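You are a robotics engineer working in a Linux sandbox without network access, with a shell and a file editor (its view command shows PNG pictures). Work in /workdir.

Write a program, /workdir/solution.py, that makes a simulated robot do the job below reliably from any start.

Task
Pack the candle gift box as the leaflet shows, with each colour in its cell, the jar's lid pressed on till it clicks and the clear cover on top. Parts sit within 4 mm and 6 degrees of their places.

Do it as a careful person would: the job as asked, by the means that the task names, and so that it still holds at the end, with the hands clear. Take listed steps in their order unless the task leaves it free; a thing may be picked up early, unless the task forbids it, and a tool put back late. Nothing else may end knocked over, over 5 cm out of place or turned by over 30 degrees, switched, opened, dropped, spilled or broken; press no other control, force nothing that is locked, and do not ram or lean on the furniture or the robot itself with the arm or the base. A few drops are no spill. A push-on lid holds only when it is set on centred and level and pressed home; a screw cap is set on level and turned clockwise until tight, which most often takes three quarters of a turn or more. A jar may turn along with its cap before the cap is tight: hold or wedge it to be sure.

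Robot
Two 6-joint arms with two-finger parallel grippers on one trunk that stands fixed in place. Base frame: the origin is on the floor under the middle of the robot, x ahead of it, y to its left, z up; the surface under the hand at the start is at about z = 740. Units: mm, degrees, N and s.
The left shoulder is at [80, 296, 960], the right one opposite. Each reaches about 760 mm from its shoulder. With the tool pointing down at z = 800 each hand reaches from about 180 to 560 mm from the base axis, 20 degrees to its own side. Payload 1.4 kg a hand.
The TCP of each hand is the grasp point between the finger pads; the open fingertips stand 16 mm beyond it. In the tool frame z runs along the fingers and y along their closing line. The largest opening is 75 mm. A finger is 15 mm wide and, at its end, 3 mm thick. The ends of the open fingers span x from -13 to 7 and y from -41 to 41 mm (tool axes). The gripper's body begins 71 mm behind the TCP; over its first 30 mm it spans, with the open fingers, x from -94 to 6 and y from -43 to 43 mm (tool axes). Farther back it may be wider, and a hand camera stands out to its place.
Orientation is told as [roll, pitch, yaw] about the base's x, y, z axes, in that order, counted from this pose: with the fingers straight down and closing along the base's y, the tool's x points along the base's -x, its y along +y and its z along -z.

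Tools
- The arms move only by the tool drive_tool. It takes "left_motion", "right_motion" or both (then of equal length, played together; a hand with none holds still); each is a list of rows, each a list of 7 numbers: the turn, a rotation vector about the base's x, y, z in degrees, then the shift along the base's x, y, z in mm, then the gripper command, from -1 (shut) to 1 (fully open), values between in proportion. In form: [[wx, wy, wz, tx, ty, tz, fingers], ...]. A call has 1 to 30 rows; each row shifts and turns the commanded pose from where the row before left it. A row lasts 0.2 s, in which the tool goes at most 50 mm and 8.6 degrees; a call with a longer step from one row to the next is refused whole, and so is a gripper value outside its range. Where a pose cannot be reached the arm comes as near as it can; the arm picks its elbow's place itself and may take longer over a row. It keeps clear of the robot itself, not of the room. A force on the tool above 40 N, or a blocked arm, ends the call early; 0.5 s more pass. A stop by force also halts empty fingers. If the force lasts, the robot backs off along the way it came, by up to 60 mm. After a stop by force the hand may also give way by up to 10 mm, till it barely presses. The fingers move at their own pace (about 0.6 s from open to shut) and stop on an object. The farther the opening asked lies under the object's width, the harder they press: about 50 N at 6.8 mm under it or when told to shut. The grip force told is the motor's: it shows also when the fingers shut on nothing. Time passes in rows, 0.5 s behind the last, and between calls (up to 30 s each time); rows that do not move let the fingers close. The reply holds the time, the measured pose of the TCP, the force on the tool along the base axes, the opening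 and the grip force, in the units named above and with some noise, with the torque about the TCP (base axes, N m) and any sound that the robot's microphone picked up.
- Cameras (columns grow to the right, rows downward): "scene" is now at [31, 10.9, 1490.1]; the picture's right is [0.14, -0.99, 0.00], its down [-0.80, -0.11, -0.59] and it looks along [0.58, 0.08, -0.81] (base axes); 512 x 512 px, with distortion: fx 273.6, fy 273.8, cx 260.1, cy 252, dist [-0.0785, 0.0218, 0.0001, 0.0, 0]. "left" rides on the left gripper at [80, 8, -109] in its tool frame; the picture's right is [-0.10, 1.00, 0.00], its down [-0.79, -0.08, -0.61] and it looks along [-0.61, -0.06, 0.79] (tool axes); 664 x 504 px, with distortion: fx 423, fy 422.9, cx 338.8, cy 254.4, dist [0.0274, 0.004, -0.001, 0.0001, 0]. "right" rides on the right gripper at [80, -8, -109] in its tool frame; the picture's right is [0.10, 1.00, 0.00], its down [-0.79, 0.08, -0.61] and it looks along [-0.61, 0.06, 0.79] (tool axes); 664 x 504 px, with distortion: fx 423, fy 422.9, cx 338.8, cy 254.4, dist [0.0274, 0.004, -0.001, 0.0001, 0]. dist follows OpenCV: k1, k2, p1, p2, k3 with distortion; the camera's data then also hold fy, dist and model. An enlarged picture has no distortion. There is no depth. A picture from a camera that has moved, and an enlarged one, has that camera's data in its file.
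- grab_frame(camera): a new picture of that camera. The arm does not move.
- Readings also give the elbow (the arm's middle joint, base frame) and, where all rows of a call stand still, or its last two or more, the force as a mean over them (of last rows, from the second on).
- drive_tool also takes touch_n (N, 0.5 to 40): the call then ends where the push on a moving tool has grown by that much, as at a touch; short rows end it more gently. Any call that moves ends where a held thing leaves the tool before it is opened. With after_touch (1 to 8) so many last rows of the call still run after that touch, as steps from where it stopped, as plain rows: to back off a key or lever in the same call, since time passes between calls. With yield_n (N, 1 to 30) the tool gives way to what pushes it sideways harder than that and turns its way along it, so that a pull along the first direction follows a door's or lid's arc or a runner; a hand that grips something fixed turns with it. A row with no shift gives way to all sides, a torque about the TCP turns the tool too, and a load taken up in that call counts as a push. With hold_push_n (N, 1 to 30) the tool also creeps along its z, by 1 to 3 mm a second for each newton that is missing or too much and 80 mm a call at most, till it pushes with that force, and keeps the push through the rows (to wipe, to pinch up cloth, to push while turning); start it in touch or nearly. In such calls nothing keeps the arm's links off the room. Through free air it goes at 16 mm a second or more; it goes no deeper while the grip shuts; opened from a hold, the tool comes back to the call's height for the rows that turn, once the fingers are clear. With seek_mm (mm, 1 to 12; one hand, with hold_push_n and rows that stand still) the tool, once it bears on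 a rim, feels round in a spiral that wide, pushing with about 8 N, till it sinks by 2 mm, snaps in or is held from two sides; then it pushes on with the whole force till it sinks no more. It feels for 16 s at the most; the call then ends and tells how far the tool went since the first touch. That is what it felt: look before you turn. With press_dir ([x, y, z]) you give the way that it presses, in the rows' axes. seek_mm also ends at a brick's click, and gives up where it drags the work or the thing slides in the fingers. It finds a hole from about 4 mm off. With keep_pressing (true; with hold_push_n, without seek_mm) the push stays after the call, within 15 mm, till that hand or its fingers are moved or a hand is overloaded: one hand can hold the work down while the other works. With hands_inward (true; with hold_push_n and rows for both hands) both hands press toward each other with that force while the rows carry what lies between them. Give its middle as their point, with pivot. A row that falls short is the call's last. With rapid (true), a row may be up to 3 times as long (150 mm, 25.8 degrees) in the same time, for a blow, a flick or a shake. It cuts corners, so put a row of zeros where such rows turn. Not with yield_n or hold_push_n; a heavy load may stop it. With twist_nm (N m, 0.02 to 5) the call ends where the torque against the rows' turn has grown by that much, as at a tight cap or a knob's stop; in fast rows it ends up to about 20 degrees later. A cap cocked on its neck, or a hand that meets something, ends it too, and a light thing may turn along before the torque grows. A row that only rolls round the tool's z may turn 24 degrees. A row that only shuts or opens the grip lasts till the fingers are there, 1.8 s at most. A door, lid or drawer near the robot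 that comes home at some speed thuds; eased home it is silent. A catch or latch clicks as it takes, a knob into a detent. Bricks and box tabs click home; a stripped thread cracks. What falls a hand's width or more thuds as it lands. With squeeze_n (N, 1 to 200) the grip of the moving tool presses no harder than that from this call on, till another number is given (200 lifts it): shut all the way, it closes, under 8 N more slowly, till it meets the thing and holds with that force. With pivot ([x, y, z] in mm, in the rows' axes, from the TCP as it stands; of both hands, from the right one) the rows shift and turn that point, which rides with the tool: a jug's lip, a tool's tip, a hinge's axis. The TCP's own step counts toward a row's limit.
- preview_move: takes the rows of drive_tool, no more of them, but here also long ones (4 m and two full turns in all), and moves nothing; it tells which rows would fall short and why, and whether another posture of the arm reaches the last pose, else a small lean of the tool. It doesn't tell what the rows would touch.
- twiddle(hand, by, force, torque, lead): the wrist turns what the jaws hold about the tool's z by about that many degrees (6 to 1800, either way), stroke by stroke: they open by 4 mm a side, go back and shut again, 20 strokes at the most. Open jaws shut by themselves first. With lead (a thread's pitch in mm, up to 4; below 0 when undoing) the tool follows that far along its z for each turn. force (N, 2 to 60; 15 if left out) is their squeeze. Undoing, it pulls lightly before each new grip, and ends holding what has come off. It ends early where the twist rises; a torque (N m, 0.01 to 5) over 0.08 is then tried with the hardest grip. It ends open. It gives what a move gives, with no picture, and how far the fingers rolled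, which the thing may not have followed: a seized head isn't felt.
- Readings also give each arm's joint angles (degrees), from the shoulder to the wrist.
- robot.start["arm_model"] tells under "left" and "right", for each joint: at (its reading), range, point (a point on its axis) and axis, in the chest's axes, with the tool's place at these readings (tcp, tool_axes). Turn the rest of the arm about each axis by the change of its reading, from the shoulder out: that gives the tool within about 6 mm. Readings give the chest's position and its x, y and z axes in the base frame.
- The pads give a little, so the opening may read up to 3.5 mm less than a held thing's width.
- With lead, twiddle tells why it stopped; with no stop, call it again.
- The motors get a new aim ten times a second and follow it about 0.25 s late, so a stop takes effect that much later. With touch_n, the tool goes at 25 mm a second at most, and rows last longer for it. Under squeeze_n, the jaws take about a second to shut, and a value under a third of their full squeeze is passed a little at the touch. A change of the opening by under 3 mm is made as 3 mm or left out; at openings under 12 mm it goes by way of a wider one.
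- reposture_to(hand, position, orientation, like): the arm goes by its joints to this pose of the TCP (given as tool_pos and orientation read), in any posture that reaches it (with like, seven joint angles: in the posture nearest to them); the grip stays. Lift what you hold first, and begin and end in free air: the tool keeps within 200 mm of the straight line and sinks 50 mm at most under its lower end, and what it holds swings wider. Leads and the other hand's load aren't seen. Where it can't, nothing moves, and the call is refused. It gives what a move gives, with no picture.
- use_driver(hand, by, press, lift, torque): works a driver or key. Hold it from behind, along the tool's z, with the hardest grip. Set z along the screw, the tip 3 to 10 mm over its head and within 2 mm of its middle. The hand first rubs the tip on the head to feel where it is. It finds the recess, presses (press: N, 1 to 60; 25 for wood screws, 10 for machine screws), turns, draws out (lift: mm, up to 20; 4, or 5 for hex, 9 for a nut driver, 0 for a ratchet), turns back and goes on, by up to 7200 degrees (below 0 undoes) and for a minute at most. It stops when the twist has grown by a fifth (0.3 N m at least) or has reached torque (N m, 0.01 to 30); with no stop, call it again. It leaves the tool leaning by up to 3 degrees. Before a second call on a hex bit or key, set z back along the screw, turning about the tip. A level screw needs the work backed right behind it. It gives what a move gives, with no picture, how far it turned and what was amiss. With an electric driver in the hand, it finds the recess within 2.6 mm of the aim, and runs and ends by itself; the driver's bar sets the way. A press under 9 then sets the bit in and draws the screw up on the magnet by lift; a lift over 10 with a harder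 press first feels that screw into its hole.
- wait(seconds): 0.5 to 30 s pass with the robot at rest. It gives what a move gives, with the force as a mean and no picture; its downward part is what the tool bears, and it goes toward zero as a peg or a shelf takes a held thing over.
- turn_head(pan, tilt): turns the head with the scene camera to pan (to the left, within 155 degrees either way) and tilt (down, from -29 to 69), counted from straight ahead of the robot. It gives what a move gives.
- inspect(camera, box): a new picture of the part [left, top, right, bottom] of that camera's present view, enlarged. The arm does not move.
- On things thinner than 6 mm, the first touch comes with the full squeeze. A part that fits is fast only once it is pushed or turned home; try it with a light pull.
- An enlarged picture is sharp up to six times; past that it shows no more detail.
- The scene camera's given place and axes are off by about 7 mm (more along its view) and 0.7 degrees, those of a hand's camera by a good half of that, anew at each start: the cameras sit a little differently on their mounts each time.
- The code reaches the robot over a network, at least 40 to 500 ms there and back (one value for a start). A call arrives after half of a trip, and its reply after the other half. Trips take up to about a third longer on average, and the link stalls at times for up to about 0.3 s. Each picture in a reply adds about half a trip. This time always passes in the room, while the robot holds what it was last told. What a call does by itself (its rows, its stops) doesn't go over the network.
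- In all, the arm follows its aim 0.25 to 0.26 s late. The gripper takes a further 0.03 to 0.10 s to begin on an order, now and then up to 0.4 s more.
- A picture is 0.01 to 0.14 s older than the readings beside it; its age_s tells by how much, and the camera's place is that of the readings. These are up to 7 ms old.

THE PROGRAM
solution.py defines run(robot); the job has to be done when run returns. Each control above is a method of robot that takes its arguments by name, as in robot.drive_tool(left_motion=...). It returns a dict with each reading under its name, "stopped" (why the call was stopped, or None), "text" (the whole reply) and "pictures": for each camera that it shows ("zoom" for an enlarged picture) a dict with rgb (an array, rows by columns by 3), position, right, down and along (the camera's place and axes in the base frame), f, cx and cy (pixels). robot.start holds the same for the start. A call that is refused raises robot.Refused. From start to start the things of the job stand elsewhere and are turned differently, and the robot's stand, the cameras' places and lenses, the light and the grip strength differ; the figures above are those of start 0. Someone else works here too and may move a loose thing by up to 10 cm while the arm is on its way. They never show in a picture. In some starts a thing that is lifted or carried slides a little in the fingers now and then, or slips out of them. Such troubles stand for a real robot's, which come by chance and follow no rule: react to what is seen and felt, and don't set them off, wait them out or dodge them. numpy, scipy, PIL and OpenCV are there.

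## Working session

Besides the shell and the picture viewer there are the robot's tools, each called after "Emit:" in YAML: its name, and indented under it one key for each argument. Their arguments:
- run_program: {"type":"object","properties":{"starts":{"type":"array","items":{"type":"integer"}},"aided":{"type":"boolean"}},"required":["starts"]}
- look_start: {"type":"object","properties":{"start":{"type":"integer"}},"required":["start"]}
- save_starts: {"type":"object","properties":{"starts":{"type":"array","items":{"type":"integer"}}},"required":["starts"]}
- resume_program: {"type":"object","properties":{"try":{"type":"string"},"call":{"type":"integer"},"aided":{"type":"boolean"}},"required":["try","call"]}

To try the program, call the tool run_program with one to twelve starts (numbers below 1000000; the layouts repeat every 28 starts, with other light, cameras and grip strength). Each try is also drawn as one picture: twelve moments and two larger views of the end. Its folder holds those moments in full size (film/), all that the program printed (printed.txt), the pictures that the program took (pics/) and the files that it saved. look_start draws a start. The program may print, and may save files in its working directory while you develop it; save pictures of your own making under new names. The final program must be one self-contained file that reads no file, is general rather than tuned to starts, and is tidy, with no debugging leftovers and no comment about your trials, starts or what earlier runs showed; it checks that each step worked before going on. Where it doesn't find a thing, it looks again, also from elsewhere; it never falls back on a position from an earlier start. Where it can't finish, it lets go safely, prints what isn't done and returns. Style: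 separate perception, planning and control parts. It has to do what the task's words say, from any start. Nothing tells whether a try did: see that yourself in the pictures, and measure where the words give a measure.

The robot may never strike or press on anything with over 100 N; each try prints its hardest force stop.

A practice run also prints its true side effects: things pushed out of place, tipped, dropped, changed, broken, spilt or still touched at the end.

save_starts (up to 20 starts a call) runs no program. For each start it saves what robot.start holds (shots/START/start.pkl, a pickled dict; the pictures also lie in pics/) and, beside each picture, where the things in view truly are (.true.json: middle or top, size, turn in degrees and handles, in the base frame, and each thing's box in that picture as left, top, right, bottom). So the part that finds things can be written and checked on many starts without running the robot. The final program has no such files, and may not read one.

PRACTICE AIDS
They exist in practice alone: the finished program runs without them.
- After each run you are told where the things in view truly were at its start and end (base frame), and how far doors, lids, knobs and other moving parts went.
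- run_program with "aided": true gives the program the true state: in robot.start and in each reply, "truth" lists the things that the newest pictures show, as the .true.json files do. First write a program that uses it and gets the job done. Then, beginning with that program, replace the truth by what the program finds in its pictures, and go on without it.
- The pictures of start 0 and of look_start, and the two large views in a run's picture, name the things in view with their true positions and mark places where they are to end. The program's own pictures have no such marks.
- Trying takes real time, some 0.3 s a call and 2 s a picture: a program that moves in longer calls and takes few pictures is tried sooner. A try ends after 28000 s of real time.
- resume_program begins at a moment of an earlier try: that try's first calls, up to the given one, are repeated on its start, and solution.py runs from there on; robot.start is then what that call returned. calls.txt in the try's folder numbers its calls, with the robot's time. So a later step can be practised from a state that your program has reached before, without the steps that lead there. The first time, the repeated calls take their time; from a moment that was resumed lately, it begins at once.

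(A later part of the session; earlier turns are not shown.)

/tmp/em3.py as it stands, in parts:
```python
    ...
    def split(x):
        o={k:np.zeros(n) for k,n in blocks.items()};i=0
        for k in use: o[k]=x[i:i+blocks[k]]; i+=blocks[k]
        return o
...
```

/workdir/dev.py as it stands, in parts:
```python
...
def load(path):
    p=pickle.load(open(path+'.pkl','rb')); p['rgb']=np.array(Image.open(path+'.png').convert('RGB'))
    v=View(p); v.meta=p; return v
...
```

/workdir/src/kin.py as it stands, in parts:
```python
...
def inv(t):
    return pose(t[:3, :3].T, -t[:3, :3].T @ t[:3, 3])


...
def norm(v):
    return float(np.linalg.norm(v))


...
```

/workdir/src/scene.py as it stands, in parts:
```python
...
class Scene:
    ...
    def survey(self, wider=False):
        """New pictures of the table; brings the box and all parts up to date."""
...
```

```bash
cd /workdir; cat src/ctl.py
```

```text
from plan import *
from close import *

# ---------------------------------------------------------------- control: the arm's soft joints

# The robot takes a row's turn and shift in steps of this size.
ROW_GRAIN = np.array([0.01] * 3 + [0.1] * 3)
STIFFNESS = np.array([80.0, 80.0, 80.0, 20.0, 10.0, 10.0])


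class Trouble(Exception):
    """A step did not go as planned; the scene has to be looked at anew."""


class Lag:
    """Kalman filter for how far the joints stay behind their aims.

    State: the mass at the hand that the motors do not allow for, a bias of each joint, and its friction band.
    """

    BAND = np.array([0.4, 1.2, 0.78, 0.62, 0.6, 0.56])
    UNLOADED, LOADED = np.array([[1, 0.41, 1, 0.85, 1, 1], [0, 0.2, 0, 0.13, 0, 0]])
    SCATTER = np.array([0.12, 0.25, 0.35, 0.25, 0.13, 0.13])
    # A short kick of the aim moves a joint by a share of what lies beyond so many friction bands.
    KICK_FROM, KICK_SHARE = np.array([[1.6, 1.7, 2.0, 1.2, 1.25, 1.1], [0.33, 0.6, 0.5, 0.42, 0.3, 0.32]])

    def __init__(self, hand):
        self.hand = hand
        self.x = np.r_[0.08, np.zeros(6), self.BAND]
        self.cov = np.diag(np.r_[0.08, np.full(6, 0.08), 0.15 * self.BAND] ** 2)

    def per_newton(self, q):
        """The degrees by which each joint has to be aimed higher for a newton that weighs on the hand."""
        tools = forward(self.hand, np.asarray(q)[..., None, :] + 0.05 * np.vstack([np.zeros(6), np.eye(6)]))
        height = tools[..., 2, 3]
        return np.degrees(np.degrees(height[..., 1:] - height[..., :1]) / 50 / STIFFNESS)

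    def give(self, q):
        """The millimetres by which the hand yields to a newton from below."""
        return float(np.radians(self.per_newton(q)) ** 2 @ STIFFNESS * 1000)

    def terms(self, q, sense):
        weight = 9.81 * self.per_newton(q)
        band = sense * (self.UNLOADED + self.LOADED * np.abs(weight))
        return np.concatenate([weight[..., None], np.ones_like(weight)[..., None] * np.eye(6), band[..., None] * np.eye(6)], -1)

    def aims(self, q, sense=0.0):
        """The aims at which the joints rest at q, or arrive there moving in that sense."""
        return q + self.terms(q, sense) @ self.x

    def kick(self, q, step, boost):
        return self.aims(q, np.sign(step) * (self.KICK_FROM + boost)) + step / self.KICK_SHARE

    def learn(self, q, aim, sense):
        self.cov += np.diag(np.r_[0.004, np.full(6, 0.01), 0.01 * self.BAND] ** 2)
        for j, row in zip(np.flatnonzero(sense), self.terms(q, sense)[sense != 0]):
            variance = row @ self.cov @ row + self.SCATTER[j] ** 2
            gain = self.cov @ row / variance
            self.x += gain * np.clip(aim[j] - q[j] - row @ self.x, *np.array([-2, 2]) * math.sqrt(variance))
            self.cov -= np.outer(gain, row @ self.cov)

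    def slipped(self, by):
        """Joints that were to stay put have moved by these angles, so their bias is other than thought."""
        self.x[1:7] -= 0.6 * by
        self.cov[1:7, 1:7] += np.diag(0.4 * by) ** 2

    def take_on(self, mass):
        self.x[0] += mass
        self.cov[0, 0] += (0.3 * mass) ** 2


class Arm:
    """Drives one arm along paths of joint readings, making up for its joints' lag."""

    FINE = [0, 3, 4, 5]

    def __init__(self, robot, hand):
        self.robot, self.hand = robot, hand
        self.tracker, self.lag = HandTracker(hand), Lag(hand)
        self.q = None
        self.fingers = 1.0
        self.load = None
        self.sounds = ""
        self.read(robot.start)
        self.aim, self.command = self.q.copy(), forward(hand, self.q)

    def read(self, reply):
        h = self.hand
        told = told_pose(reply[h + "_tool_pos"], reply[h + "_orientation"])
        q = np.delete(np.array(reply[h + "_joint angles"], float), 2)
        weight = np.array([20.0] * 3 + [10.0] * 3)
        slopes = pose_slopes(lambda at: forward(h, at), q) * weight[:, None]
        q += np.linalg.solve(slopes.T @ slopes + 100 * np.eye(6), slopes.T @ (gap(told, forward(h, q)) * weight))
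        if self.q is not None:
            self.tracker.moved(np.abs(q - self.q).sum())
        self.q, self.reply = q, reply
        self.opening = float(reply[h + "_grip_width"])
        self.force = np.array(reply[h + "_contact_force"], float)  # DEV
        self.sounds += "".join(line for line in reply["text"].lower().splitlines() if line.startswith("heard"))

    @property
    def tool(self):
        return self.tracker.tool(self.q)

    def play(self, aims, **options):
        """Sends joint aims as rows of the tool's motion."""
        aims = np.clip(np.atleast_2d(aims), JOINT_LOW + 0.3, JOINT_HIGH - 0.3)
        rows = []
        for target in forward(self.hand, aims):
            step = gap(target, self.command)
            for left in range(max(1, math.ceil(max(norm(step[:3]) / 8.4, norm(step[3:]) / 49))), 0, -1):
                row = np.round(gap(target, self.command) / left / ROW_GRAIN) * ROW_GRAIN
                self.command = nudged(self.command, row)
                rows.append(row.tolist() + [self.fingers])
        for first in range(0, len(rows), 30):
            self.read(self.robot.drive_tool(**{self.hand + "_motion": rows[first:first + 30]}, **options))
            stopped = self.reply["stopped"]
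            if stopped or "out of reach" in self.reply["text"]:
                log("STOP", stopped, [l for l in self.reply["text"].splitlines() if "reach" in l], aims[-1])
                self.reset_aim()
                if stopped or first + 30 < len(rows):
                    raise Trouble("the %s hand was stopped: %s" % (self.hand, stopped or "out of reach"))
                return
        self.aim = aims[-1]

    def reset_aim(self):
        """Sets the robot's aim to where the arm is, so that it is known again."""
        self.aim = np.clip(self.lag.aims(self.q), JOINT_LOW + 1, JOINT_HIGH - 1)
        tool = forward(self.hand, self.aim)
        angles = Rotation.from_matrix(tool[:3, :3] @ TOOL_DOWN).as_euler("xyz", degrees=True).round(1)
        self.command = told_pose(tool[:3, 3].round(1), angles)
        try:
            self.read(self.robot.reposture_to(hand=self.hand, position=self.command[:3, 3].tolist(), orientation=angles.tolist(),
                                              like=np.insert(self.aim, 2, 0).tolist()))
        except self.robot.Refused as refusal:
            log("REFUSED reposture", refusal)
            self.lag.cov[1:7, 1:7] += np.diag(Lag.BAND ** 2)

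    def follow(self, path, pace=30.0, free=True):
        """Goes through the path at pace mm a row and leaves the joints at rest; free: nothing is touched."""
        path = np.vstack([self.q, path])
        poses = forward(self.hand, path)
        steps = np.array([gap(b, a) for a, b in zip(poses, poses[1:])])
        length = np.r_[0, np.cumsum(np.max([np.linalg.norm(steps[:, 3:], axis=1), 4.5 * np.linalg.norm(steps[:, :3], axis=1),
                                            3.5 * np.abs(np.diff(path, axis=0)).max(1)], 0))]
        count = math.ceil(length[-1] / pace + 1e-6)
        speeds = np.r_[0.4, 0.8, np.ones(count - 2), 0.6, 0.25] if count > 2 else np.ones(count)
        marks = np.cumsum(speeds) / speeds.sum() * length[-1]
        points = np.stack([np.interp(marks, length, path[:, j]) for j in range(6)], 1)
        change = np.diff(np.vstack([self.q, points]), axis=0)
        sense = np.sign(change) * (np.abs(change) > 0.01) * (np.abs(change).sum(0) > 0.08)
        aims = self.lag.aims(points, sense)
        self.play(np.vstack([aims, aims[-1], aims[-1], self.lag.aims(points[-1])]))
        if free and norm(self.aim - self.lag.aims(points[-1])) < 1e-6:
            self.lag.learn(self.q, aims[-1], sense[-1] * (change[-4:].sum(0) * sense[-1] > 0.8))

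    def line(self, target, spacing=8.0):
        """The readings along a straight way to a true pose."""
        now = self.tool
        step = gap(target, now)
        count = max(1, math.ceil(max(norm(step[3:]), 4 * norm(step[:3])) / spacing))
        path, room = self.tracker.solve([nudged(now, step * (i + 1) / count) for i in range(count)])
        if room[-1] < -4:
            raise Trouble("the %s hand cannot reach its aim" % self.hand)
        return np.clip(path, JOINT_LOW + 1, JOINT_HIGH - 1)

    def go(self, target, pace=12.0, free=True):
        self.follow(self.line(target), pace, free)

    def miss(self, target, at):
        return gap(target @ pose(None, at), self.tool @ pose(None, at))

    def settle(self, target, tolerance, at=(0.0, 0.0, 0.0), tries=13, free=True):
        """Brings the tool's point `at` within the tolerance (turn, shift; base axes) of its target.

        The shoulder and elbow slip in jumps, so the finer joints do the work wherever they can,
        and the tolerance widens as the tries go on.
        """
        tolerance, boost = np.asarray(tolerance, float), np.zeros(6)
        for tried in range(tries + 1):
            miss = self.miss(target, at) / tolerance
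            if np.abs(miss).max() <= 1 + 0.15 * max(0, tried - 4) or tried == tries:
                break
            slopes = pose_slopes(lambda q: self.tracker.tool(q) @ pose(None, at), self.q) / tolerance[:, None]
            for joints in (self.FINE, self.FINE + [1], list(range(6))):
                step = np.zeros(6)
                part = slopes[:, joints]
                step[joints] = np.linalg.solve(part.T @ part + 0.02 * np.eye(len(joints)), part.T @ miss)
                if np.abs(miss - slopes @ step).max() < 0.7:
                    break
            step[np.abs(slopes * step).max(0) < 0.3] = 0
            before = self.q
            if np.abs(step).max() > 0.9:
                self.follow(before + step / max(1.0, np.abs(step).max() / 6), 8.0, free)
            else:
                self.play([self.lag.kick(before, step, boost), self.lag.aims(before + step)])
                boost += 0.8 * np.clip(np.abs(step) - np.sign(step) * (self.q - before), -0.3, 0.3) / Lag.BAND
            self.lag.slipped((self.q - before) * (free & (step == 0) & (np.abs(self.q - before) > 0.5)))
            log("        step", step, self.q - before, miss)
        log("      settle", tried, miss * tolerance)

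    def grip(self, opening, squeeze=None, rows=2):
        """Sets the fingers' opening (0 shuts them) with the arm at rest."""
        self.fingers = float(np.clip(2 * opening / FULL_OPENING - 1, -1, 1))
        options = {} if squeeze is None else {"squeeze_n": squeeze}
        self.play([self.aim] * rows, **options)

    @property
    def clicked(self):
        return "snap" in self.sounds or "click" in self.sounds

    def press(self, forces):
        """Pushes straight down with each force in turn, by aiming beyond the soft joints; ends at a click."""
        rest, per_newton = self.lag.aims(self.q), self.lag.per_newton(self.q)
        with contextlib.suppress(Trouble):
            for force in itertools.takewhile(lambda _: not self.clicked, forces):
                aim = rest - force * per_newton
                self.play([(self.aim + aim) / 2, aim, aim, aim])
                log("   press", force, self.tool[:3, 3], self.force, self.sounds)
            rest = self.lag.aims(self.q)
            self.play([(self.aim + rest) / 2, rest, rest])

    def look(self):
        """A picture of the hand's camera with the fingers blocked out."""
        view = take_picture(self.robot, self.hand)
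        view.camera = self.tracker.camera(self.q)
        self.tracker.block_hand(view, self.opening)
        return view
```

```bash
cd /workdir; cat src/devlog.py; cat /tmp/acc.py; tail -32 runs/023_start29/log.txt 2>/dev/null | cut -c1-170; ls runs | tr '\n' ' '
```

```text
from work import *
import pickle, copy
from PIL import Image
np.set_printoptions(precision=2,suppress=True,linewidth=200)
class DEV:
    n=0; tag=''; arms={}; scene=None; truth=None; alltruth={}; last={}
    def report():
        sc=DEV.scene; tr=DEV.alltruth.get('survey')
        log('SURVEY',len(sc.parts),'box',sc.box[:2,3],'%.2f'%yaw_of(sc.box))
        for p in sc.parts:
            loc=inv(sc.box)@p.pose; key=id(p)
            if key not in DEV.last or norm(DEV.last[key]-loc[:3,3])>1 or p.share<ENOUGH[p.kind]+.07:
                log('     ',p.name,loc[:3,3],'tilt %.1f yaw %.1f share %.2f'%(tilt_of(loc),yaw_of(loc),p.share))
            DEV.last[key]=loc[:3,3]
    def finish():
        pickle.dump(PLAYS,open('plays.pkl','wb'))
def dev_state():
    return {h:dict(q=a.q.copy(),x=a.tracker.x.copy(),cov=a.tracker.cov.copy(),opening=a.opening,aim=a.aim.copy(),clock=a.reply['clock'],
                   load=a.load and (a.load.part.kind,a.load.part.colour,a.load.held.copy())) for h,a in DEV.arms.items()}
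def scene_state():
    s=DEV.scene
    return s and dict(box=s.box,board=s.board,leaflet=s.leaflet,error=s.error,balance=s.balance,scheme=s.scheme,stock=dict(s.stock),parts=[(p.kind,p.colour,p.pose.copy()) for p in s.parts])
def take_picture(robot,camera,box=None):
    r=robot.grab_frame(camera=camera) if box is None else robot.inspect(camera=camera,box=[int(v) for v in box])
    p=dict(list(r['pictures'].values())[0]); v=View(p)
    name='v%03d_%s%s_%s'%(DEV.n,camera[0],'' if box is None else 'z',DEV.tag); DEV.n+=1
    Image.fromarray(p.pop('rgb')).save(name+'.png',compress_level=1)
    p.update(cam=camera,box=box,truth=r.get('truth'),arms=dev_state(),scene=scene_state())
    pickle.dump(p,open(name+'.pkl','wb')); v.name=name[:4]
    return v
LOG=open('log.txt','w',buffering=1)
def log(*a): print(*a,file=LOG)
PLAYS=[]
_play=Arm.play
def _logged_play(self,aims,**o):
    q0=self.q.copy(); a0=self.aim.copy()
    try: _play(self,aims,**o)
    finally:
        PLAYS.append(dict(hand=self.hand,q0=q0,aim0=a0,aims=np.atleast_2d(aims).copy(),q=self.q.copy(),lead=self.lag.x.copy(),F=self.force.copy(),clock=self.reply['clock'],tag=DEV.tag,w=self.opening,n=DEV.n))
        ex=[l for l in self.reply['text'].split('\n') if l.strip() and not l.startswith(('left','right','chest','clock','head','stops so'))]
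        if ex: log('      TEXT',*ex)
Arm.play=_logged_play
import re,glob,sys,numpy as np
np.set_printoptions(precision=2,suppress=True,linewidth=200)
def vec(s): return np.array([float(v) for v in s.split()])
rows=[]
for f in sorted(sum([glob.glob('/workdir/runs/%s_start*/log.txt'%r) for r in sys.argv[1:]],[])):
    for blk in open(f).read().split('\nLEG ')[1:]:
        L=blk.split('\n'); m=re.match(r'\d+ (\w+ tulip|jar|lid|closed jar) (\w+) cost \d+ \[(.*?)\] -> \[(.*?)\] \[(.*?)\]',L[0])
        if not m or 'TROUBLE' in blk or 'lower 0' not in blk: continue
        i=[k for k,l in enumerate(L) if 'lower 0' in l][-1]
        pre=[l for l in L[:i] if 'settle' in l][-1]; post=[l for l in L[i:] if 'settle' in l][-1]; push=[l for l in L[i:] if 'push' in l]
        name={'lid':'closed jar'}.get(m[1],m[1])
        sv=[l for l in L[i:] if l.strip().startswith(name+' [')]
        if not sv: continue
        p=vec(re.search(r'\[(.*?)\]',sv[-1])[1])[:2]; e=p-np.round(p/[62,58])*[62,58]
        g=lambda l: vec(re.findall(r'\[(.*?)\]',l)[-1])
        rows.append((name.split()[-1],m[2],e,g(pre),g(post),int(post.split()[1]),len(push),np.round(p/[62,58]),f))
for kind in ('tulip','jar'):
  for h in ('left','right'):
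    R=[r for r in rows if r[0]==kind and r[1]==h]
    if not R: continue
    E=np.array([r[2] for r in R]); M=np.array([-r[4][3:5] for r in R]); n=np.linalg.norm(E,axis=1)
    print(kind,h,len(R),'err mean',E.mean(0),'sd',E.std(0),'| tool miss mean',M.mean(0),'sd',M.std(0),'| rest mean',(E-M).mean(0),'sd',(E-M).std(0),'| >2,2.5,3.2:',[(n>t).sum() for t in (2,2.5,3.2)])
for r in rows:
    if np.linalg.norm(r[2])>2.4: print(r[0],r[1],r[7],'err',r[2],'post',r[4],'tries',r[5],r[6],r[8][14:25])
   travel left lack -12.0 27
   sight v153 cover score 86 share 0.70 surprise 0.7 [ 0.3  -0.04 -0.01 -3.63  1.26  0.89]
      settle 0 [-0.05 -0.02  0.08 -0.37  0.84  0.51]
   sight v154 cover score 72 share 0.58 surprise 0.6 [ 0.14  0.16  0.08 -0.87 -0.06  0.82]
      settle 0 [ 0.06  0.28  0.07 -0.94  0.25  0.97]
   gripped 19.2 [ 0.03  0.3   0.17 -1.13  0.45  0.88]
   rise [-0.14  0.61  0.02 -2.25 -0.41 65.46]
   travel left lack -1.0 47
   box v156 score 308 share 0.67 [ 0.01  0.03 -0.12]
   learn v155 True blur 5.1 score 211 share 0.54 surprise 0.3 [ 0.06  0.12 -0.04 -0.27  0.12 -0.34]
   load v155 v156 score 173 share 0.51 surprise 2.3 [-0.17  0.61  0.07 -2.13 -0.4   0.67]
        step [-0.57  0.    0.   -0.3  -1.16 -0.82] [-0.47 -0.02  0.06 -0.37 -1.07 -0.77] [-0.51 -0.03 -0.24  1.35 -0.73  0.45]
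      settle 1 [-0.25 -0.13 -0.08  0.19  0.47  1.14]
      settle 0 [-0.23 -0.3  -0.1   1.51 -0.67  1.96]
   box v158 score 237 share 0.53 [0.01 0.65 0.05]
   learn v157 True blur 4.1 score 188 share 0.45 surprise 0.5 [ 0.01 -0.01  0.05  0.33  0.29 -0.23]
   load v157 v158 score 160 share 0.48 surprise 1.3 [-0.19 -0.22  0.27  1.93  0.12  0.74]
        step [ 0.12 -0.39  0.   -0.19  0.    0.  ] [ 0.19 -0.08  0.04 -0.16  0.02 -0.03] [ 0.01 -0.01 -0.02  1.47 -3.01  1.2 ]
        step [-0.07 -0.32  0.   -0.06  0.    0.15] [-0.03 -0.14  0.1  -0.04 -0.02  0.19] [ 0.1   0.14  0.4   1.89 -0.45  1.  ]
        step [-0.12  0.    0.   -0.21 -0.12  0.  ] [-0.11  0.01  0.01 -0.12 -0.09  0.02] [ 0.16  0.12  0.01  2.06 -0.53  0.75]
      settle 3 [ 0.32  0.16 -0.1   0.61 -0.38  2.25]
   lower 26
   push [-0. -0. -1.] 0.0 [ 0.2   0.04 -0.03  0.35  0.93 -0.31] [ 0.8 -1.2 -0.6]
   lower 12
   push [-0. -0. -1.] 0.0 [ 0.1   0.05  0.07  0.41  0.38 -1.16] [-0.1 -0.6 -0.7]
   lower -1
   push [-0. -0. -1.] 0.0 [ 0.06  0.2  -0.07 -0.82  0.16 -1.97] [-1.8  1.1 -0.5]
   rise [ 0.32  0.46 -0.1  -1.38  0.35 32.42]
   travel left lack -6.5 35
   box v159 score 308 share 0.61 [-0.06 -0.63  0.1 ]
SURVEY 14 box [436.7  -33.82] 0.27
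      cover [2.72 0.02 4.  ] tilt 0.7 yaw 90.1 share 0.59
002_start3 003_start3 004_start5 005_start5 006_start5 007_start10 007_start4 008_start0 009_start0 010_start10 010_start13 010_start2 011_start1 011_start12 011_start14 011_start15 011_start16 011_start5 011_start8 011_start9 012_start0 012_start10 013_start0 014_start0 014_start3 015_start3 016_start3 017_start0 017_start3 018_start0 018_start1 018_start10 018_start3 019_start0 019_start19 019_start3 019_start5 020_start0 020_start1 020_start12 020_start16 020_start5 020_start9 021_start0 021_start1 021_start11 021_start12 021_start16 021_start19 021_start2 021_start4 021_start6 021_start7 021_start8 021_start9 022_start10 022_start11 022_start12 022_start13 022_start14 022_start15 022_start17 022_start18 022_start19 022_start3 022_start5 022_start7 023_start28 023_start29 023_start30 023_start32 023_start34 023_start35 023_start36 023_start37 023_start40 023_start43 023_start44 023_start47 024_start40 025_start40 026_start40 027_start20 027_start21 027_start22 027_start23 027_start24 027_start25 027_start26 027_start27 027_start33 027_start39 027_start41 027_start42 028_start20 029_start20 030_start31 030_start38 030_start45 030_start46 030_start48 030_start49 030_start50 030_start51 030_start52 030_start53 030_start54 030_start55 031_start56 031_start57 031_start58 031_start60 031_start61 031_start62 031_start63 031_start64 031_start65 031_start67 031_start68 031_start75 
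```

```bash
cd /workdir; ls runs/023_start29 | grep '^v1[45]' | grep pkl | tr '\n' ' '; python3 - <<'E'
import pickle,glob
p=pickle.load(open(sorted(glob.glob('/workdir/runs/023_start29/v*survey.pkl'))[-2],'rb'))
print(p['truth'][:30] if p['truth'] else None)
E
```

```text
v140_r_tulip_pick.pkl v141_r_tulip_place.pkl v142_r_tulip_place.pkl v143_sz_survey.pkl v144_sz_survey.pkl v145_sz_survey.pkl v146_r_tulip_pick.pkl v147_r_tulip_pick.pkl v148_r_tulip_place.pkl v149_r_tulip_place.pkl v150_sz_survey.pkl v151_sz_survey.pkl v152_sz_survey.pkl v153_l_cover_pick.pkl v154_l_cover_pick.pkl v155_l_cover_place.pkl v156_sz_cover_place.pkl v157_l_cover_place.pkl v158_sz_cover_place.pkl v159_sz_survey.pkl [{'name': 'short card divider', 'centre': [464.0, -36.0, 771.0], 'size': [172.0, 3.0, 34.0], 'yaw': -90.0, 'tilt': 0, 'foot_top_z': [754.0, 788.0]}, {'name': 'short card divider', 'centre': [402.0, -35.0, 771.0], 'size': [172.0, 3.0, 34.0], 'yaw': -90.0, 'tilt': 0, 'foot_top_z': [754.0, 788.0]}, {'name': 'long card divider', 'centre': [433.0, -65.0, 771.0], 'size': [184.0, 3.0, 34.0], 'yaw': 0.0, 'tilt': 180, 'foot_top_z': [754.0, 788.0]}, {'name': 'long card divider', 'centre': [433.0, -6.0, 771.0], 'size': [184.0, 3.0, 34.0], 'yaw': 0.0, 'tilt': 180, 'foot_top_z': [754.0, 788.0]}, {'name': 'pink tulip gift candle', 'centre': [494.0, -91.0, 781.0], 'size': [44.0, 44.0, 54.0], 'yaw': 151.0, 'tilt': 0, 'foot_top_z': [754.0, 808.0]}, {'name': 'pink tulip gift candle', 'centre': [372.0, 24.0, 781.0], 'size': [44.0, 44.0, 54.0], 'yaw': 150.0, 'tilt': 0, 'foot_top_z': [754.0, 808.0]}, {'name': 'green tulip gift candle', 'centre': [370.0, -36.0, 781.0], 'size': [44.0, 44.0, 54.0], 'yaw': 90.0, 'tilt': 0, 'foot_top_z': [754.0, 808.0]}, {'name': 'green tulip gift candle', 'centre': [496.0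, -35.0, 781.0], 'size': [44.0, 44.0, 54.0], 'yaw': 90.0, 'tilt': 0, 'foot_top_z': [754.0, 808.0]}, {'name': 'orange tulip gift candle', 'centre': [372.0, -93.0, 781.0], 'size': [44.0, 44.0, 54.0], 'yaw': -91.0, 'tilt': 0, 'foot_top_z': [754.0, 808.0]}, {'name': 'orange tulip gift candle', 'centre': [496.0, 21.0, 781.0], 'size': [44.0, 44.0, 54.0], 'yaw': 149.0, 'tilt': 0, 'foot_top_z': [754.0, 808.0]}, {'name': 'blue tulip gift candle', 'centre': [434.0, 24.0, 781.0], 'size': [44.0, 44.0, 54.0], 'yaw': 31.0, 'tilt': 0, 'foot_top_z': [754.0, 808.0]}, {'name': 'blue tulip gift candle', 'centre': [433.0, -92.0, 781.0], 'size': [44.0, 44.0, 54.0], 'yaw': -91.0, 'tilt': 0, 'foot_top_z': [754.0, 808.0]}, {'name': 'white jar candle', 'centre': [434.0, -35.0, 778.0], 'size': [46.0, 46.0, 48.0], 'yaw': 32.0, 'tilt': 0, 'foot_top_z': [754.0, 802.0]}, {'name': 'clear box cover', 'centre': [434.0, -35.0, 799.0], 'size': [188.0, 200.0, 90.0], 'yaw': 90.0, 'tilt': 0, 'foot_top_z': [754.0, 844.0], 'handles': [[434.0, -35.0, 835.0]]}, {'name': 'wooden jar lid', 'centre': [434.0, -35.0, 804.0], 'size': [46.0, 46.0, 16.0], 'yaw': 139.0, 'tilt': 0, 'foot_top_z': [796.0, 812.0]}]
```

```bash
cd /workdir; cat > /tmp/cmp.py <<'E'
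import pickle,glob,numpy as np
np.set_printoptions(precision=2,suppress=True,linewidth=200)
rows=[]
for d in sorted(glob.glob('runs/02[123]_start*')):
    fs=sorted(glob.glob(d+'/v*cover_pick.pkl'))
    if not fs: continue
    p=pickle.load(open(fs[0],'rb')); sc=p['scene']
    n=int(fs[0].split('/')[-1][1:4]); tr={}
    for k in range(n-3,n):
        for f in glob.glob(d+'/v%03d*survey.pkl'%k):
            for t in pickle.load(open(f,'rb'))['truth'] or []: tr[(t['name'],tuple(t['centre']))]=t
    tr=list(tr.values())
    cards=[t['centre'] for t in tr if 'divider' in t['name']]
    box=[t for t in tr if 'box' in t['name'] and 'cover' not in t['name']]
    if len(cards)!=4: continue
    c=np.mean(cards,0)[:2]
    if box: c=(c*2+np.array(box[0]['centre'][:2]))/3
    B=sc['box']
    for kind,col,P in sc['parts']:
        if kind not in('tulip','closed jar'): continue
        loc=(np.linalg.inv(B)@P)[:2,3]
        cand=[t for t in tr if ('tulip' if kind=='tulip' else 'jar candle') in t['name']]
        t=min(cand,key=lambda t:np.linalg.norm(np.array(t['centre'][:2])-c-B[:2,:2]@loc))
        tl=B[:2,:2].T@(np.array(t['centre'][:2])-c)
        cell=np.round(loc/[62,58])
        rows.append(np.r_[cell,loc-cell*[62,58],tl-cell*[62,58],kind=='tulip'])
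R=np.array(rows); print(len(R), [t['name'] for t in box])
T=R[R[:,6]==1]
print('own',T[:,2:4].mean(0),T[:,2:4].std(0),'true',T[:,4:6].mean(0),T[:,4:6].std(0),'diff',(T[:,2:4]-T[:,4:6]).mean(0),(T[:,2:4]-T[:,4:6]).std(0))
for cx in(-1,0,1):
  for cy in (-1,0,1):
    S=R[(R[:,0]==cx)&(R[:,1]==cy)]
    print(cx,cy,len(S),'own',S[:,2:4].mean(0),'true',S[:,4:6].mean(0),'diff sd',(S[:,2:4]-S[:,4:6]).std(0))
n=np.linalg.norm(R[:,4:6],axis=1); o=np.linalg.norm(R[:,2:4],axis=1)
for i in np.argsort(-n)[:10]: print(R[i],n[i],o[i])
E
python3 /tmp/cmp.py
```

```text
279 []
own [0.73 0.11] [0.95 1.12] true [0.55 0.13] [1.11 1.33] diff [ 0.19 -0.02] [0.53 0.7 ]
-1 -1 31 own [1.15 0.42] true [0.75 0.67] diff sd [0.53 0.79]
-1 0 31 own [ 0.47 -0.08] true [0.38 0.03] diff sd [0.37 0.65]
-1 1 31 own [ 1.1  -0.03] true [1.14 0.1 ] diff sd [0.56 0.77]
0 -1 31 own [ 0.95 -0.29] true [ 0.73 -0.29] diff sd [0.42 0.54]
0 0 31 own [0.81 0.27] true [0.55 0.07] diff sd [0.36 0.63]
0 1 31 own [0.57 0.92] true [0.5  0.88] diff sd [0.6 0.6]
1 -1 31 own [ 0.66 -0.  ] true [ 0.24 -0.02] diff sd [0.52 0.72]
1 0 31 own [ 0.34 -0.19] true [ 0.16 -0.28] diff sd [0.38 0.78]
1 1 31 own [0.65 0.14] true [ 0.49 -0.05] diff sd [0.6  0.62]
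[-1.    1.    0.94  1.38  1.53  3.29  1.  ] 3.6295607956308618 1.6672044604710292
[ 0.   -1.    0.93 -2.44  1.82 -2.98  1.  ] 3.493809305475954 2.6148255413255335
[0.   0.   1.54 2.47 1.28 3.24 0.  ] 3.4820970692960307 2.9160458873976505
[-1.    1.    1.8   1.36  2.39  2.38  1.  ] 3.372575958585871 2.251122579464317
[-1.    1.    2.96  0.23  3.06  0.81  1.  ] 3.1673046749694436 2.966272922240472
[ 0.   -0.    0.53 -2.07  1.04 -2.99  0.  ] 3.1622776601683795 2.1386389019009995
[ 0.    1.    2.5  -0.71  2.91 -1.04  1.  ] 3.086896400270421 2.6030885143819207
[-1.   -1.   -0.08  1.03 -1.24  2.81  1.  ] 3.071432251757713 1.0380849939836891
[0.   1.   1.25 2.57 0.56 3.01 1.  ] 3.0581620885701843 2.859709332502696
[ 0.    1.    0.88 -1.94  0.51 -2.99  1.  ] 3.03711896637994 2.1336280325470858
```

```bash
cd /workdir; cat src/scene.py
```

```text
from track import *

# ---------------------------------------------------------------- perception: finding the things on the table

# The ranges of hue, saturation and value of each colour, once the board's mat is made neutral.
TINTS = {"orange": (12, 42, 0.50, 1, 0.3, 9), "green": (80, 145, 0.27, 1, 0.13, 9), "blue": (190, 228, 0.25, 1, 0.13, 9),
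         "pink": (318, 358, 0.27, 0.5, 0.25, 9), "purple": (240, 305, 0.11, 1, 0.13, 9), "wood": (12, 36, 0.26, 0.6, 0.15, 0.72),
         "crimson": (325, 365, 0.48, 1, 0.13, 9)}
ENOUGH = {"short": 0.42, "long": 0.42, "jar": 0.55, "lid": 0.55, "closed jar": 0.40, "tulip": 0.46, "cover": 0.25}
STOCK = {("short", None): 2, ("long", None): 2, ("jar", None): 1, ("lid", None): 1, ("closed jar", None): 0, ("cover", None): 1,
         **{("tulip", colour): 2 for colour in WAX}}
CELLS = [(i, j) for i in (1, 0, -1) for j in (1, 0, -1) if i or j]
# The leaflet's view from above, on the sheet, and the weights that bring out each of its inks.
SCHEME_MIDDLE, SCHEME_HALF, SCHEME_PITCH = np.array([[64.6, -151.2, 0], [48.5, 45.7, 0], [29.4, 27.5, 0]])
INKS = {"orange": (0.8, 0.4, -1.2), "green": (-0.7, 1.2, -0.5), "blue": (-1, 0, 1), "pink": (0.5, -1, 0.5)}
LYING_TILT, LYING_HEIGHT = 84.0, 19.6
RIBBON = np.array([[x, 0, 72 + 12 * (abs(x) < 36)] for x in range(-90, 91, 6)], float)


class NotFound(Exception):
    """Something that the job needs is not in the pictures."""

    def __str__(self):
        return "%s cannot be found" % self.args


def flat(place, x):
    """The pose turned about z and shifted along the table."""
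    return nudged(place, [0, 0, x[0], x[1], x[2], 0])


def grid_of(xs, ys, z):
    return np.stack(np.meshgrid(xs, ys, [z], indexing="ij"), -1)[:, :, 0]


def peaks(image, least, apart):
    rows, columns = np.nonzero((image > least) & (image >= cv2.dilate(image, np.ones((2 * int(apart) + 1,) * 2))))
    found = []
    for pixel in np.stack([columns, rows], 1)[np.argsort(-image[rows, columns])]:
        if all(norm(pixel - other) > apart for other in found):
            found.append(pixel)
    return found


def fit_part(part, view, starts, spread, model=None, reaches=(7, 4, 2.5, 2)):
    """Fits the part from each of these poses; gives (merit, pose, fit), the best first."""
    results = []
    for start in starts:
        edges = model(start) if model else part.edges
        sight = Sight(view, edges, lambda x: inv(view.camera) @ part.nudged(start, x))
        fit = fit_edges([sight], np.zeros(6), spread, reaches)
        fit.share *= min(1.0, sight.seen / 0.5)
        results.append((fit.share - 0.002 * fit.surprise, part.nudged(start, fit.x), fit))
    return sorted(results, key=lambda result: -result[0])


def own_spread(place, spread):
    """The covariance of a pose whose turns and shifts spread that much about its own axes."""
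    axes = np.kron(np.eye(2), place[:3, :3])
    return axes @ np.diag(np.square(spread)) @ axes.T


def spins(place, angles=(0, 20, 40)):
    return [place @ pose(axis_rot(2, angle)) for angle in angles]


class Scene:
    """What lies where, as the head camera shows it. The box, as first seen, anchors all poses."""

    def __init__(self, robot):
        self.robot = robot
        self.error = np.zeros(6)
        self.balance = np.ones(3, np.float32)
        self.wide = self.box = self.board = self.leaflet = self.scheme = None
        self.views, self.parts = [], []
        self.lifted, self.stock = None, dict(STOCK)

    def look(self, centre=None, half=0):
        """The whole view, or that many pixels to each side of a point, enlarged."""
        window = None
        if centre is not None:
            pixel = np.clip(self.wide.pixels_of(centre), half, [self.wide.width - half, self.wide.height - half])
            window = np.r_[pixel - half, pixel + half].round()
        view = take_picture(self.robot, "scene", window)
        view.camera = nudged(view.told, self.error)
        if centre is None:
            self.wide = view
        return view

    def tint(self, colours, name):
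        low, high = np.reshape(TINTS[name], (3, 2)).T
        hsv = cv2.cvtColor(colours * self.balance, cv2.COLOR_RGB2HSV)
        hsv[..., 0] = (hsv[..., 0] - low[0]) % 360 + low[0]
        return ((hsv >= low) & (hsv <= high)).all(-1).astype(np.float32)

    # The furniture of the job: box, board and leaflet.

    def spot_box(self):
        """The middle of the pink square in the whole view."""
        points = grid_of(np.arange(100, 950, 4.0), np.arange(-560, 560, 4.0), BOARD_Z + 20)
        colours = sample(self.wide.soft, self.wide.pixels_of(points))
        pink = np.clip((colours[..., 0] - colours[..., 1]) / (colours[..., 0] + 0.1), 0, 0.14)
        merit = cv2.blur(pink, (49, 47)) - 0.8 * cv2.blur(pink, (69, 67))
        return points[np.unravel_index(merit.argmax(), merit.shape)] * [1, 1, 0] + UP * BOARD_Z

    def box_model(self):
        screens = self.screens()
        return lambda eye: box_edges(eye, screens)

    def anchor(self):
        """Finds the box, and with it how the head camera truly sits."""
        self.error = np.zeros(6)
        self.look()
        guess = pose(None, self.spot_box())
        view = self.look(guess[:3, 3], 52)
        sight = Sight(view, box_edges, lambda x: inv(nudged(view.told, x[:6])) @ flat(guess, x[6:]))
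        fits = []
        for yaw in (0, 7, -7, 14, -14):
            start = np.r_[np.zeros(6), yaw, 0, 0]
            for turn in best_shifts(sight, start, 60, 2, (-2, 0, 2)):
                pixel = view.project(exp_rot(turn) @ apply(inv(view.told), guess[:3, 3]))
                start[7:] = (view.on_level(pixel, BOARD_Z) - guess[:3, 3])[:2]
                fits.append(fit_edges([sight], start, [0.7] * 3 + [7] * 3 + [5, 60, 60], (14, 10, 6, 4, 2.5, 2, 2)))
            best = max(fits, key=lambda f: f.score, default=None)
            if best and best.share > 0.55:
                break
        if best is None or best.share < 0.45:
            raise NotFound("the box")
        self.error, self.box = best.x[:6], flat(guess, best.x[6:])
        self.wide.camera = nudged(self.wide.told, self.error)
        self.find_board()

    def find_board(self):
        guess = self.box @ pose(None, (-35, 25, 0))
        views = [self.look(apply(guess, (0, y, 0)), 85) for y in (-290, 290)]
        sights = [Sight(v, board_edges, lambda x, v=v: inv(v.camera) @ flat(guess, x)) for v in views]
        fit = fit_edges(sights, np.zeros(3), [5, 60, 60], (10, 6, 3, 2))
        for turn in best_shifts(sights[0], np.zeros(3), 110, 4, (-8, -4, 0, 4, 8)) if fit.share < 0.45 else []:
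            seen = apply(guess, (0, -290, 0))
            pixel = views[0].project(exp_rot(turn) @ apply(inv(views[0].camera), seen))
            start = np.r_[0, (views[0].on_level(pixel, BOARD_Z) - seen)[:2]]
            fit = max(fit, fit_edges(sights, start, [5, 60, 60], (30, 20, 10, 6, 3, 2)), key=lambda f: f.score)
        if fit.share < 0.3:
            raise NotFound("the board")
        self.board = flat(guess, fit.x)
        points = apply(self.board, grid_of(np.linspace(-135, 135, 15), np.linspace(-420, 420, 40), 0))
        colours = sample(self.wide.soft, self.wide.pixels_of(points)).reshape(-1, 3)
        self.grey = np.median(colours[saturation(colours) < 0.2], 0)
        self.balance = (np.array([0.60, 0.62, 0.65]) / self.grey).astype(np.float32)

    def spot_leaflet(self, guess):
        """The best match of the leaflet's frames near a guessed pose: its merit, its pose and the picture."""
        view = self.look(apply(guess, (140, 0, 0)), 85)
        grey = view.soft.mean(2)
        dark = cv2.GaussianBlur(np.minimum(cv2.morphologyEx(grey, cv2.MORPH_BLACKHAT, np.ones((7, 7))), 0.12), (0, 0), 1.5)
        lines = leaflet_edges(None).rows[::3, :3]
        shifts = grid_of(np.arange(-72, 73, 3.0), np.arange(-75, 76, 3.0), 0).reshape(-1, 1, 3)
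        found = []
        for yaw in np.arange(-22, 22.1, 1.0):
            merit = sample(dark, view.pixels_of(apply(flat(guess, (yaw, 0, 0)), lines) + shifts)).mean(1)
            found.append((merit.max(), yaw, *shifts[merit.argmax(), 0, :2]))
        return max(found)[0], flat(guess, max(found)[1:]), view

    def find_leaflet(self):
        """Locates the leaflet behind the board."""
        guesses = [self.board @ pose(axis_rot(1, -LEAFLET_SLOPE), (215, y, TABLE_Z + 2 - BOARD_Z)) for y in (-135, -25, 85)]
        _, start, view = max(map(self.spot_leaflet, guesses), key=lambda match: match[0])
        sight = Sight(view, leaflet_edges, lambda x: inv(view.camera) @ nudged(start, x))
        fit = fit_edges([sight], np.zeros(6), [0.5, 1, 2, 5, 5, 1], (5, 3, 2))
        if fit.share < 0.4:
            raise NotFound("the leaflet")
        self.leaflet = nudged(start, fit.x)

    def read_leaflet(self):
        """Reads the colour of each cell from the leaflet's view from above."""
        view = self.look(apply(self.leaflet, SCHEME_MIDDLE), 43)

        def colours_at(points):
            return sample(view.soft, view.pixels_of(apply(self.leaflet, points))) * self.balance

        side = np.linspace(-1, 1, 21)
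        border = np.array([[*point, 0] for s in side for point in ((s, 1), (s, -1), (1, s), (-1, s))])
        middles = grid_of(np.arange(-14, 14.1), np.arange(-14, 14.1), 0).reshape(-1, 1, 3) + SCHEME_MIDDLE
        outside, inside = (colours_at(middles + border * (SCHEME_HALF + by))[..., 1].mean(1) for by in (1.5, -1.5))
        middle = middles[(outside - inside).argmax(), 0]
        ring = np.vstack([axis_rot(2, np.arange(0, 360, 10))[:, :, 0] * radius for radius in (6.5, 7.5, 8.5)])
        colours = colours_at(np.array([middle + SCHEME_PITCH * (*cell, 0) + ring for cell in CELLS]))
        likeness = np.percentile((colours / colours.mean(2, keepdims=True)) @ np.array(list(INKS.values())).T, 75, axis=1)
        scheme = {CELLS[i]: colour for colour, column in zip(INKS, likeness.T) for i in np.argsort(-column)[:2]}
        if (outside - inside).max() < 0.2 or len(scheme) < len(CELLS):
            raise NotFound("the leaflet's colours")
        self.scheme = scheme

    def follow_box(self, view, search=True):
        """Measures the box again, since it is loose, and takes its contents along; tells whether it was found."""
        sight = Sight(view, self.box_model(), lambda x: inv(view.camera) @ flat(self.box, x))
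        fit = fit_edges([sight], np.zeros(3), [3, 20, 20], (8, 4, 2.5, 2))
        for yaw in (0, 12, -12, 24, -24) if search else ():
            for turn in best_shifts(sight, np.r_[yaw, 0, 0], 70, 3, (-4, 0, 4)) if fit.share < 0.45 else []:
                pixel = view.project(exp_rot(turn) @ apply(inv(view.camera), self.box[:3, 3]))
                start = np.r_[yaw, (view.on_level(pixel, BOARD_Z) - self.box[:3, 3])[:2]]
                fit = max(fit, fit_edges([sight], start, [20, 60, 60], (20, 12, 8, 4, 2.5, 2)), key=lambda f: f.score)
        log("   box", view.name, "score %.0f share %.2f" % (fit.score, fit.share), fit.x)
        if fit.share < 0.33 or fit.score < 30:
            return False
        self.move_box(flat(self.box, fit.x))
        return True

    def move_box(self, place):
        for part in self.parts:
            if self.in_box(part.middle):
                part.pose = place @ inv(self.box) @ part.pose
        self.box = place

    # The loose parts.

    def in_box(self, point, margin=0.0):
        return bool((np.abs(apply(inv(self.box), point)[:2]) < BOX_OUT + margin).all())

    def board_depth(self, point):
        """How far a point lies inside the board's edge, and the way out over the nearest edge."""
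        local = apply(inv(self.board), point)[:2]
        room = BOARD_HALF - np.abs(local)
        axis = int(room.argmin())
        return room[axis], self.board[:3, axis] * np.sign(local[axis])

    def ground(self, point):
        if self.in_box(point):
            return BOARD_Z + BOX_FLOOR
        return BOARD_Z if self.board_depth(point)[0] > 0 else TABLE_Z

    def on_table(self, point):
        x, y, _ = apply(inv(self.board), point)
        return -215 < x < 560 and -640 < y < 620

    def before_leaflet(self, view, pixel):
        """Whether this pixel shows the leaflet."""
        eye, ray = apply(inv(self.leaflet), view.camera[:3, 3]), (inv(self.leaflet) @ view.camera)[:3, :3] @ view.rays(pixel)
        x, y, _ = eye - ray * eye[2] / ray[2]
        return 0 < x < LEAFLET_HEIGHT and abs(y) < LEAFLET_HALF

    def screens(self, skip=None):
        """Blocks in the box's frame for the parts in and round it."""
        return [p.screen(self.box) for p in self.parts if p is not skip and p.kind != "cover" and self.in_box(p.middle, 60)]

    def visible(self, part):
        """The part's edges at a pose, without those that the box and its neighbours hide."""
        def model(place):
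            blocks = box_blocks()[1:] + self.screens(part) if self.in_box(place[:3, 3], 40) else []
            if part.kind in ROUND:
                blocks = [b for b in blocks if not (np.abs(apply(inv(self.box), place[:3, 3]) - np.mean(b, 0))[:2] < 12).all()
                          or part.kind == "jar"]
            into, in_cell = inv(self.box) @ place, part.kind == "tulip" and self.in_box(place[:3, 3]) and tilt_of(place) < 45

            def edges(eye):
                whole = flower_edges(eye, part.colour) if in_cell and norm(eye) > 450 else part.edges(eye)
                return whole.without_hidden(eye, blocks, into)
            return edges
        return model

    def best_view(self, point):
        """The sharpest picture that shows the point well inside its frame."""
        def merit(view):
            pixel = view.pixels_of(point)
            room = min(pixel.min(), view.width - pixel.max()) / view.focal[0] * norm(point - view.camera[:3, 3])
            return min(room, 60) + 1e-3 * view.focal[0]
        return max(self.views, key=merit)

    def misfit(self, part, view, place):
        """What speaks against the part being at this pose: a ribbon that does not show, or no ground under a round part."""
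        if part.kind == "cover":
            ribbon = apply(place, RIBBON[np.abs(RIBBON[:, 0]) > 40])
            return 0.3 * (1 - self.tint(sample(view.soft, view.pixels_of(ribbon))[None], "crimson").mean())
        if part.kind in CARDS or self.in_box(place[:3, 3]):
            return 0.0
        points = apply(place, part.corners())
        depth = (BOARD_HALF - np.abs(apply(inv(self.board), points)[:, :2])).min(1)
        over_board, over_table = np.maximum(points[:, 2] - BOARD_Z, -depth).min(), points[:, 2].min() - TABLE_Z
        hanging = min(over_table, max(over_board, -self.board_depth(place[:3, 3])[0]))
        return 0.04 * max(0.0, -over_board - 2.5, -over_table - 2.5, hanging - 2.5)

    def measure(self, part, trials, margin=0.03):
        """Tries (poses, spread) in turn till one fits well; a later one has to fit better by the margin."""
        best = None
        for starts, spread in trials:
            starts = starts() if callable(starts) else starts
            if not starts:
                continue
            view = self.best_view(apply(starts[0], UP * part.size[2] / 2))
            results = fit_part(part, view, starts, spread, self.visible(part))
            result = max(((merit - self.misfit(part, view, place), place, fit) for merit, place, fit in results), key=lambda r: r[0])
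            if best is None or result[0] > best[0] + margin:
                best = result
            if best[0] > ENOUGH[part.kind] + {"tulip": 0.2, "cover": 0.45}.get(part.kind, 0.35):
                break
        if best is None or best[0] < ENOUGH[part.kind]:
            return False
        part.share = best[0]  # DEV
        part.pose = best[1]
        return True

    def round_trials(self, part, view, pixel):
        """The ways in which a round part that shows at this pixel may stand, lean or lie."""
        height = {"tulip": 31.0, "jar": 41.0, "lid": 14.0, "closed jar": 56.0}[part.kind]
        ground = self.ground(view.on_level(pixel, BOARD_Z + height))
        mark = view.on_level(pixel, ground + height)
        turns = (0, 20, 40) if part.kind == "tulip" else (0,)
        trials = [(spins(pose(None, mark - UP * height), turns), [0.4, 0.4, 20, 8, 8, 0.7])]
        depth, out = self.board_depth(mark)
        if -45 < depth < 20:
            other = BOARD_Z + TABLE_Z - ground
            trials.append((spins(pose(None, view.on_level(pixel, other + height) - UP * height), turns), trials[0][1]))
            mark = view.on_level(pixel, TABLE_Z + 4 + height)
            leaning = [pose(exp_rot(np.cross(UP, out) * tilt), mark) @ pose(None, -UP * height) for tilt in (7, 15, 23, 30)]
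            trials.append((leaning if part.kind != "tulip" else spins(leaning[1]), [4, 4, 20, 8, 8, 2]))
        if part.kind == "lid" and self.in_box(mark):
            trials.append(([pose(None, view.on_level(pixel, ground + 58) - UP * height)], [8, 8, 1, 6, 6, 4]))
        if part.kind == "tulip":
            lying = view.on_level(pixel, ground + LYING_HEIGHT)
            trials.append((lambda: self.lying_starts(part, view, lying), [5, 5, 8, 5, 5, 2.5 if abs(depth) < 40 else 0.5]))
        return trials

    def lying_starts(self, part, view, mark):
        starts = [pose(axis_rot(2, heading) @ axis_rot(1, LYING_TILT), mark) @ pose(None, -UP * 24) for heading in range(0, 360, 30)]
        ranked = fit_part(part, view, starts, [2, 2, 20, 8, 8, 2], lambda _: lambda eye: wax_edges(eye, part.colour), (7, 4, 2.5))
        return [s for _, place, _ in ranked[:3] for s in spins(place, (0, 15, 30, 45))]

    def missing(self, kind, colour=None):
        return self.stock[kind, colour] - sum((p.kind, p.colour) == (kind, colour) for p in self.parts + [self.lifted] if p)

    def lift(self, part):
        self.parts.remove(part)
        self.lifted = part

    def set_down(self, part, place):
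        part.pose = place
        self.parts.append(part)

    def close_jar(self):
        """From now on the jar and the lifted lid are one part; gives that part."""
        jar = self.first("jar")
        self.parts.remove(jar)
        self.stock.update({("jar", None): 0, ("lid", None): 0, ("closed jar", None): 1})
        self.lifted = Part("closed jar", jar.pose)
        return self.lifted

    def first(self, kind):
        return next((part for part in self.parts if part.kind == kind), None)

    @property
    def covered(self):
        return any(p.kind == "cover" and self.in_box(p.middle) for p in self.parts)

    def hidden(self, part):
        """Whether the part is out of sight: under the cover, under the lid or, as a seated divider, between the tulips."""
        if part.kind in CARDS and self.in_box(part.middle) and part.pose[2, 3] < BOARD_Z + BOX_FLOOR + 2.6:
            return self.covered or any(p.kind == "tulip" and self.in_box(p.middle) for p in self.parts)
        lidded = part.kind == "jar" and any(p.kind == "lid" and norm((p.pose - part.pose)[:2, 3]) < 12 for p in self.parts)
        return lidded or self.covered and part.kind != "cover"

    def explained(self, view, pixel):
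        """Whether a known round part covers this pixel."""
        return any(cv2.pointPolygonTest(cv2.convexHull(view.pixels_of(apply(p.pose, p.corners() * [0.8, 0.8, 0.75])).astype(np.float32)),
                                        (float(pixel[0]), float(pixel[1])), False) > 0 for p in self.parts if p.kind in ROUND)

    def search_round(self):
        """Looks for missing candles and the lid at patches of their colours."""
        for kind, colour, tint in [("jar", None, "purple")] + [("tulip", c, c) for c in WAX] + [("lid", None, "wood"), ("closed jar", None, "wood")]:
            spots = []
            for view in self.views if self.missing(kind, colour) > 0 else []:
                scale = view.scale_at(BOARD_Z)
                patches = cv2.GaussianBlur(self.tint(view.soft, tint), (0, 0), 9 * scale)
                patches -= 0.9 * cv2.GaussianBlur(patches, (0, 0), 30 * scale)
                spots += [(patches[pixel[1], pixel[0]], view, pixel) for pixel in peaks(patches, 0.2, 18 * scale)]
            tried = 0
            for _, view, pixel in sorted(spots, key=lambda spot: -spot[0]):
                mark = view.on_level(pixel, BOARD_Z + 25)
                if not self.on_table(mark) or self.before_leaflet(view, pixel) or self.explained(view, pixel):
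                    continue
                part, tried = Part(kind, None, colour), tried + 1
                if self.measure(part, self.round_trials(part, view, pixel)) and self.stands_alone(part):
                    self.parts.append(part)
                if self.missing(kind, colour) < 1 or tried > 10:
                    break

    def stands_alone(self, part):
        return all(norm(part.middle - other.middle) > 24 for other in self.parts if other.kind in ROUND and other is not part)

    def search_cards(self):
        """Looks for missing dividers in the rack and at their places in the box."""
        for kind in CARDS:
            for place in [self.board @ pose(None, at) for at in RACK[kind]] + [self.box @ at for at in card_places(kind)]:
                taken = any(p.kind in CARDS and norm((p.pose - place)[:2, 3]) < 12 for p in self.parts)
                card = Part(kind, place)
                if self.missing(kind) > 0 and not taken and self.confirm(card):
                    self.parts.append(card)

    def search_cover(self):
        """Finds the cover by its ribbon, whose bow is the widest crimson patch."""
        for view in self.views:
            if self.missing("cover") < 1:
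                return
            scale = view.scale_at(BOARD_Z)
            crimson = self.tint(view.soft, "crimson")
            near = cv2.GaussianBlur(crimson, (0, 0), 2.5 * scale)
            trim = cover_edges(UP * 500).rows
            points = np.vstack([RIBBON, trim[trim[:, 9] == TRIM][::4, :3]])
            for pixel in peaks(cv2.GaussianBlur(crimson, (0, 0), 14 * scale), 0.2, 50 * scale)[:3]:
                mark = view.on_level(pixel, BOARD_Z + 80)
                if not self.on_table(mark) or self.before_leaflet(view, pixel):
                    continue
                shifts = grid_of(np.arange(-30, 31, 3.0), np.arange(-30, 31, 3.0), -80).reshape(-1, 1, 3) + mark
                found = []
                for yaw in range(0, 180, 3):
                    merit = sample(near, view.pixels_of(points @ axis_rot(2, yaw).T + shifts)).mean(1)
                    found.append((merit.max(), yaw, shifts[merit.argmax(), 0]))
                starts = [pose(axis_rot(2, yaw), at) for _, yaw, at in sorted(found, key=lambda f: -f[0])[:3]]
                cover = Part("cover", None)
                if self.missing("cover") and self.measure(cover, [(starts, [2.5, 2.5, 4, 6, 6, 3])]) and self.confirm(cover):
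                    self.parts.append(cover)

    def confirm(self, part):
        """Measures a known part again where it is thought to be."""
        if part.kind in CARDS and not self.in_box(part.middle):
            return self.measure(part, [([part.pose], [0.5, 0.5, 0.5, 1.2, 1.2, 1.5])])
        if part.kind in CARDS:
            home = min((self.box @ at for at in card_places(part.kind)), key=lambda place: norm((place - part.pose)[:2, 3]))
            raised = [part.pose] + [shifted(home, UP * z) for z in (6, 12, 18, 26, 33)]
            return self.measure(part, [([home], own_spread(home, (0.5, 0.2, 0.3, 0.7, 0.7, 0.3))),
                                       (raised, own_spread(home, (0.5, 4, 1, 0.8, 2, 4)))], 0.12)
        ground, free = self.ground(part.middle), [3, 3, 5, 4, 4, 2]
        level = pose(axis_rot(2, yaw_of(part.pose)), (*part.pose[:2, 3], ground))
        if part.kind == "cover" and self.in_box(part.middle):
            home = self.box @ pose(axis_rot(2, 90), UP * FLANGE_TOP)
            return self.measure(part, [([home], [0.05, 1, 1, 2, 2, 0.05]), ([part.pose], free)], 0.15)
        if tilt_of(part.pose) > 2.5 or abs(part.pose[2, 3] - ground) > (5 if part.kind == "cover" else 3):
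            return self.measure(part, [([part.pose], [1, 1, 3, 3, 3, 0.2]), ([part.pose], free)], 0.06)
        if part.kind == "cover":
            return self.measure(part, [([level], [0.05, 0.05, 4, 5, 5, 0.05]), ([part.pose], free)])
        spread = [0.4, 0.4, 20, 5, 5, 0.5]
        return self.measure(part, [([level], spread), (spins(level, (20, 40) if part.kind == "tulip" else ()), spread),
                                   ([level], [8, 8, 20, 5, 5, 3])], 0.1 if self.in_box(part.middle) else 0.03)

    def survey(self, wider=False):
        """New pictures of the table; brings the box and all parts up to date."""
        view = self.look(apply(self.box, (-45, 0, 20)), 62)
        if not self.follow_box(view):
            self.look()
            self.move_box(pose(self.board[:3, :3], self.spot_box()))
            view = self.look(apply(self.box, (-45, 0, 20)), 62)
            if not self.follow_box(view):
                raise NotFound("the box")
        spots = [(10, -380), (10, 330)] + [(330, -420), (330, 400), (-120, -420), (-120, 450)] * wider
        self.views = [view] + [self.look(apply(self.board, (x, y, 20)), 88) for x, y in spots]
        for part in sorted(self.parts, key=lambda p: p.kind not in ("cover", "lid")):
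            if not self.hidden(part) and not self.confirm(part):
                self.parts.remove(part)
        self.search()

    def search(self):
        """Looks for all missing parts in the present pictures."""
        self.search_cards()
        self.search_cover()
        self.search_round()
```

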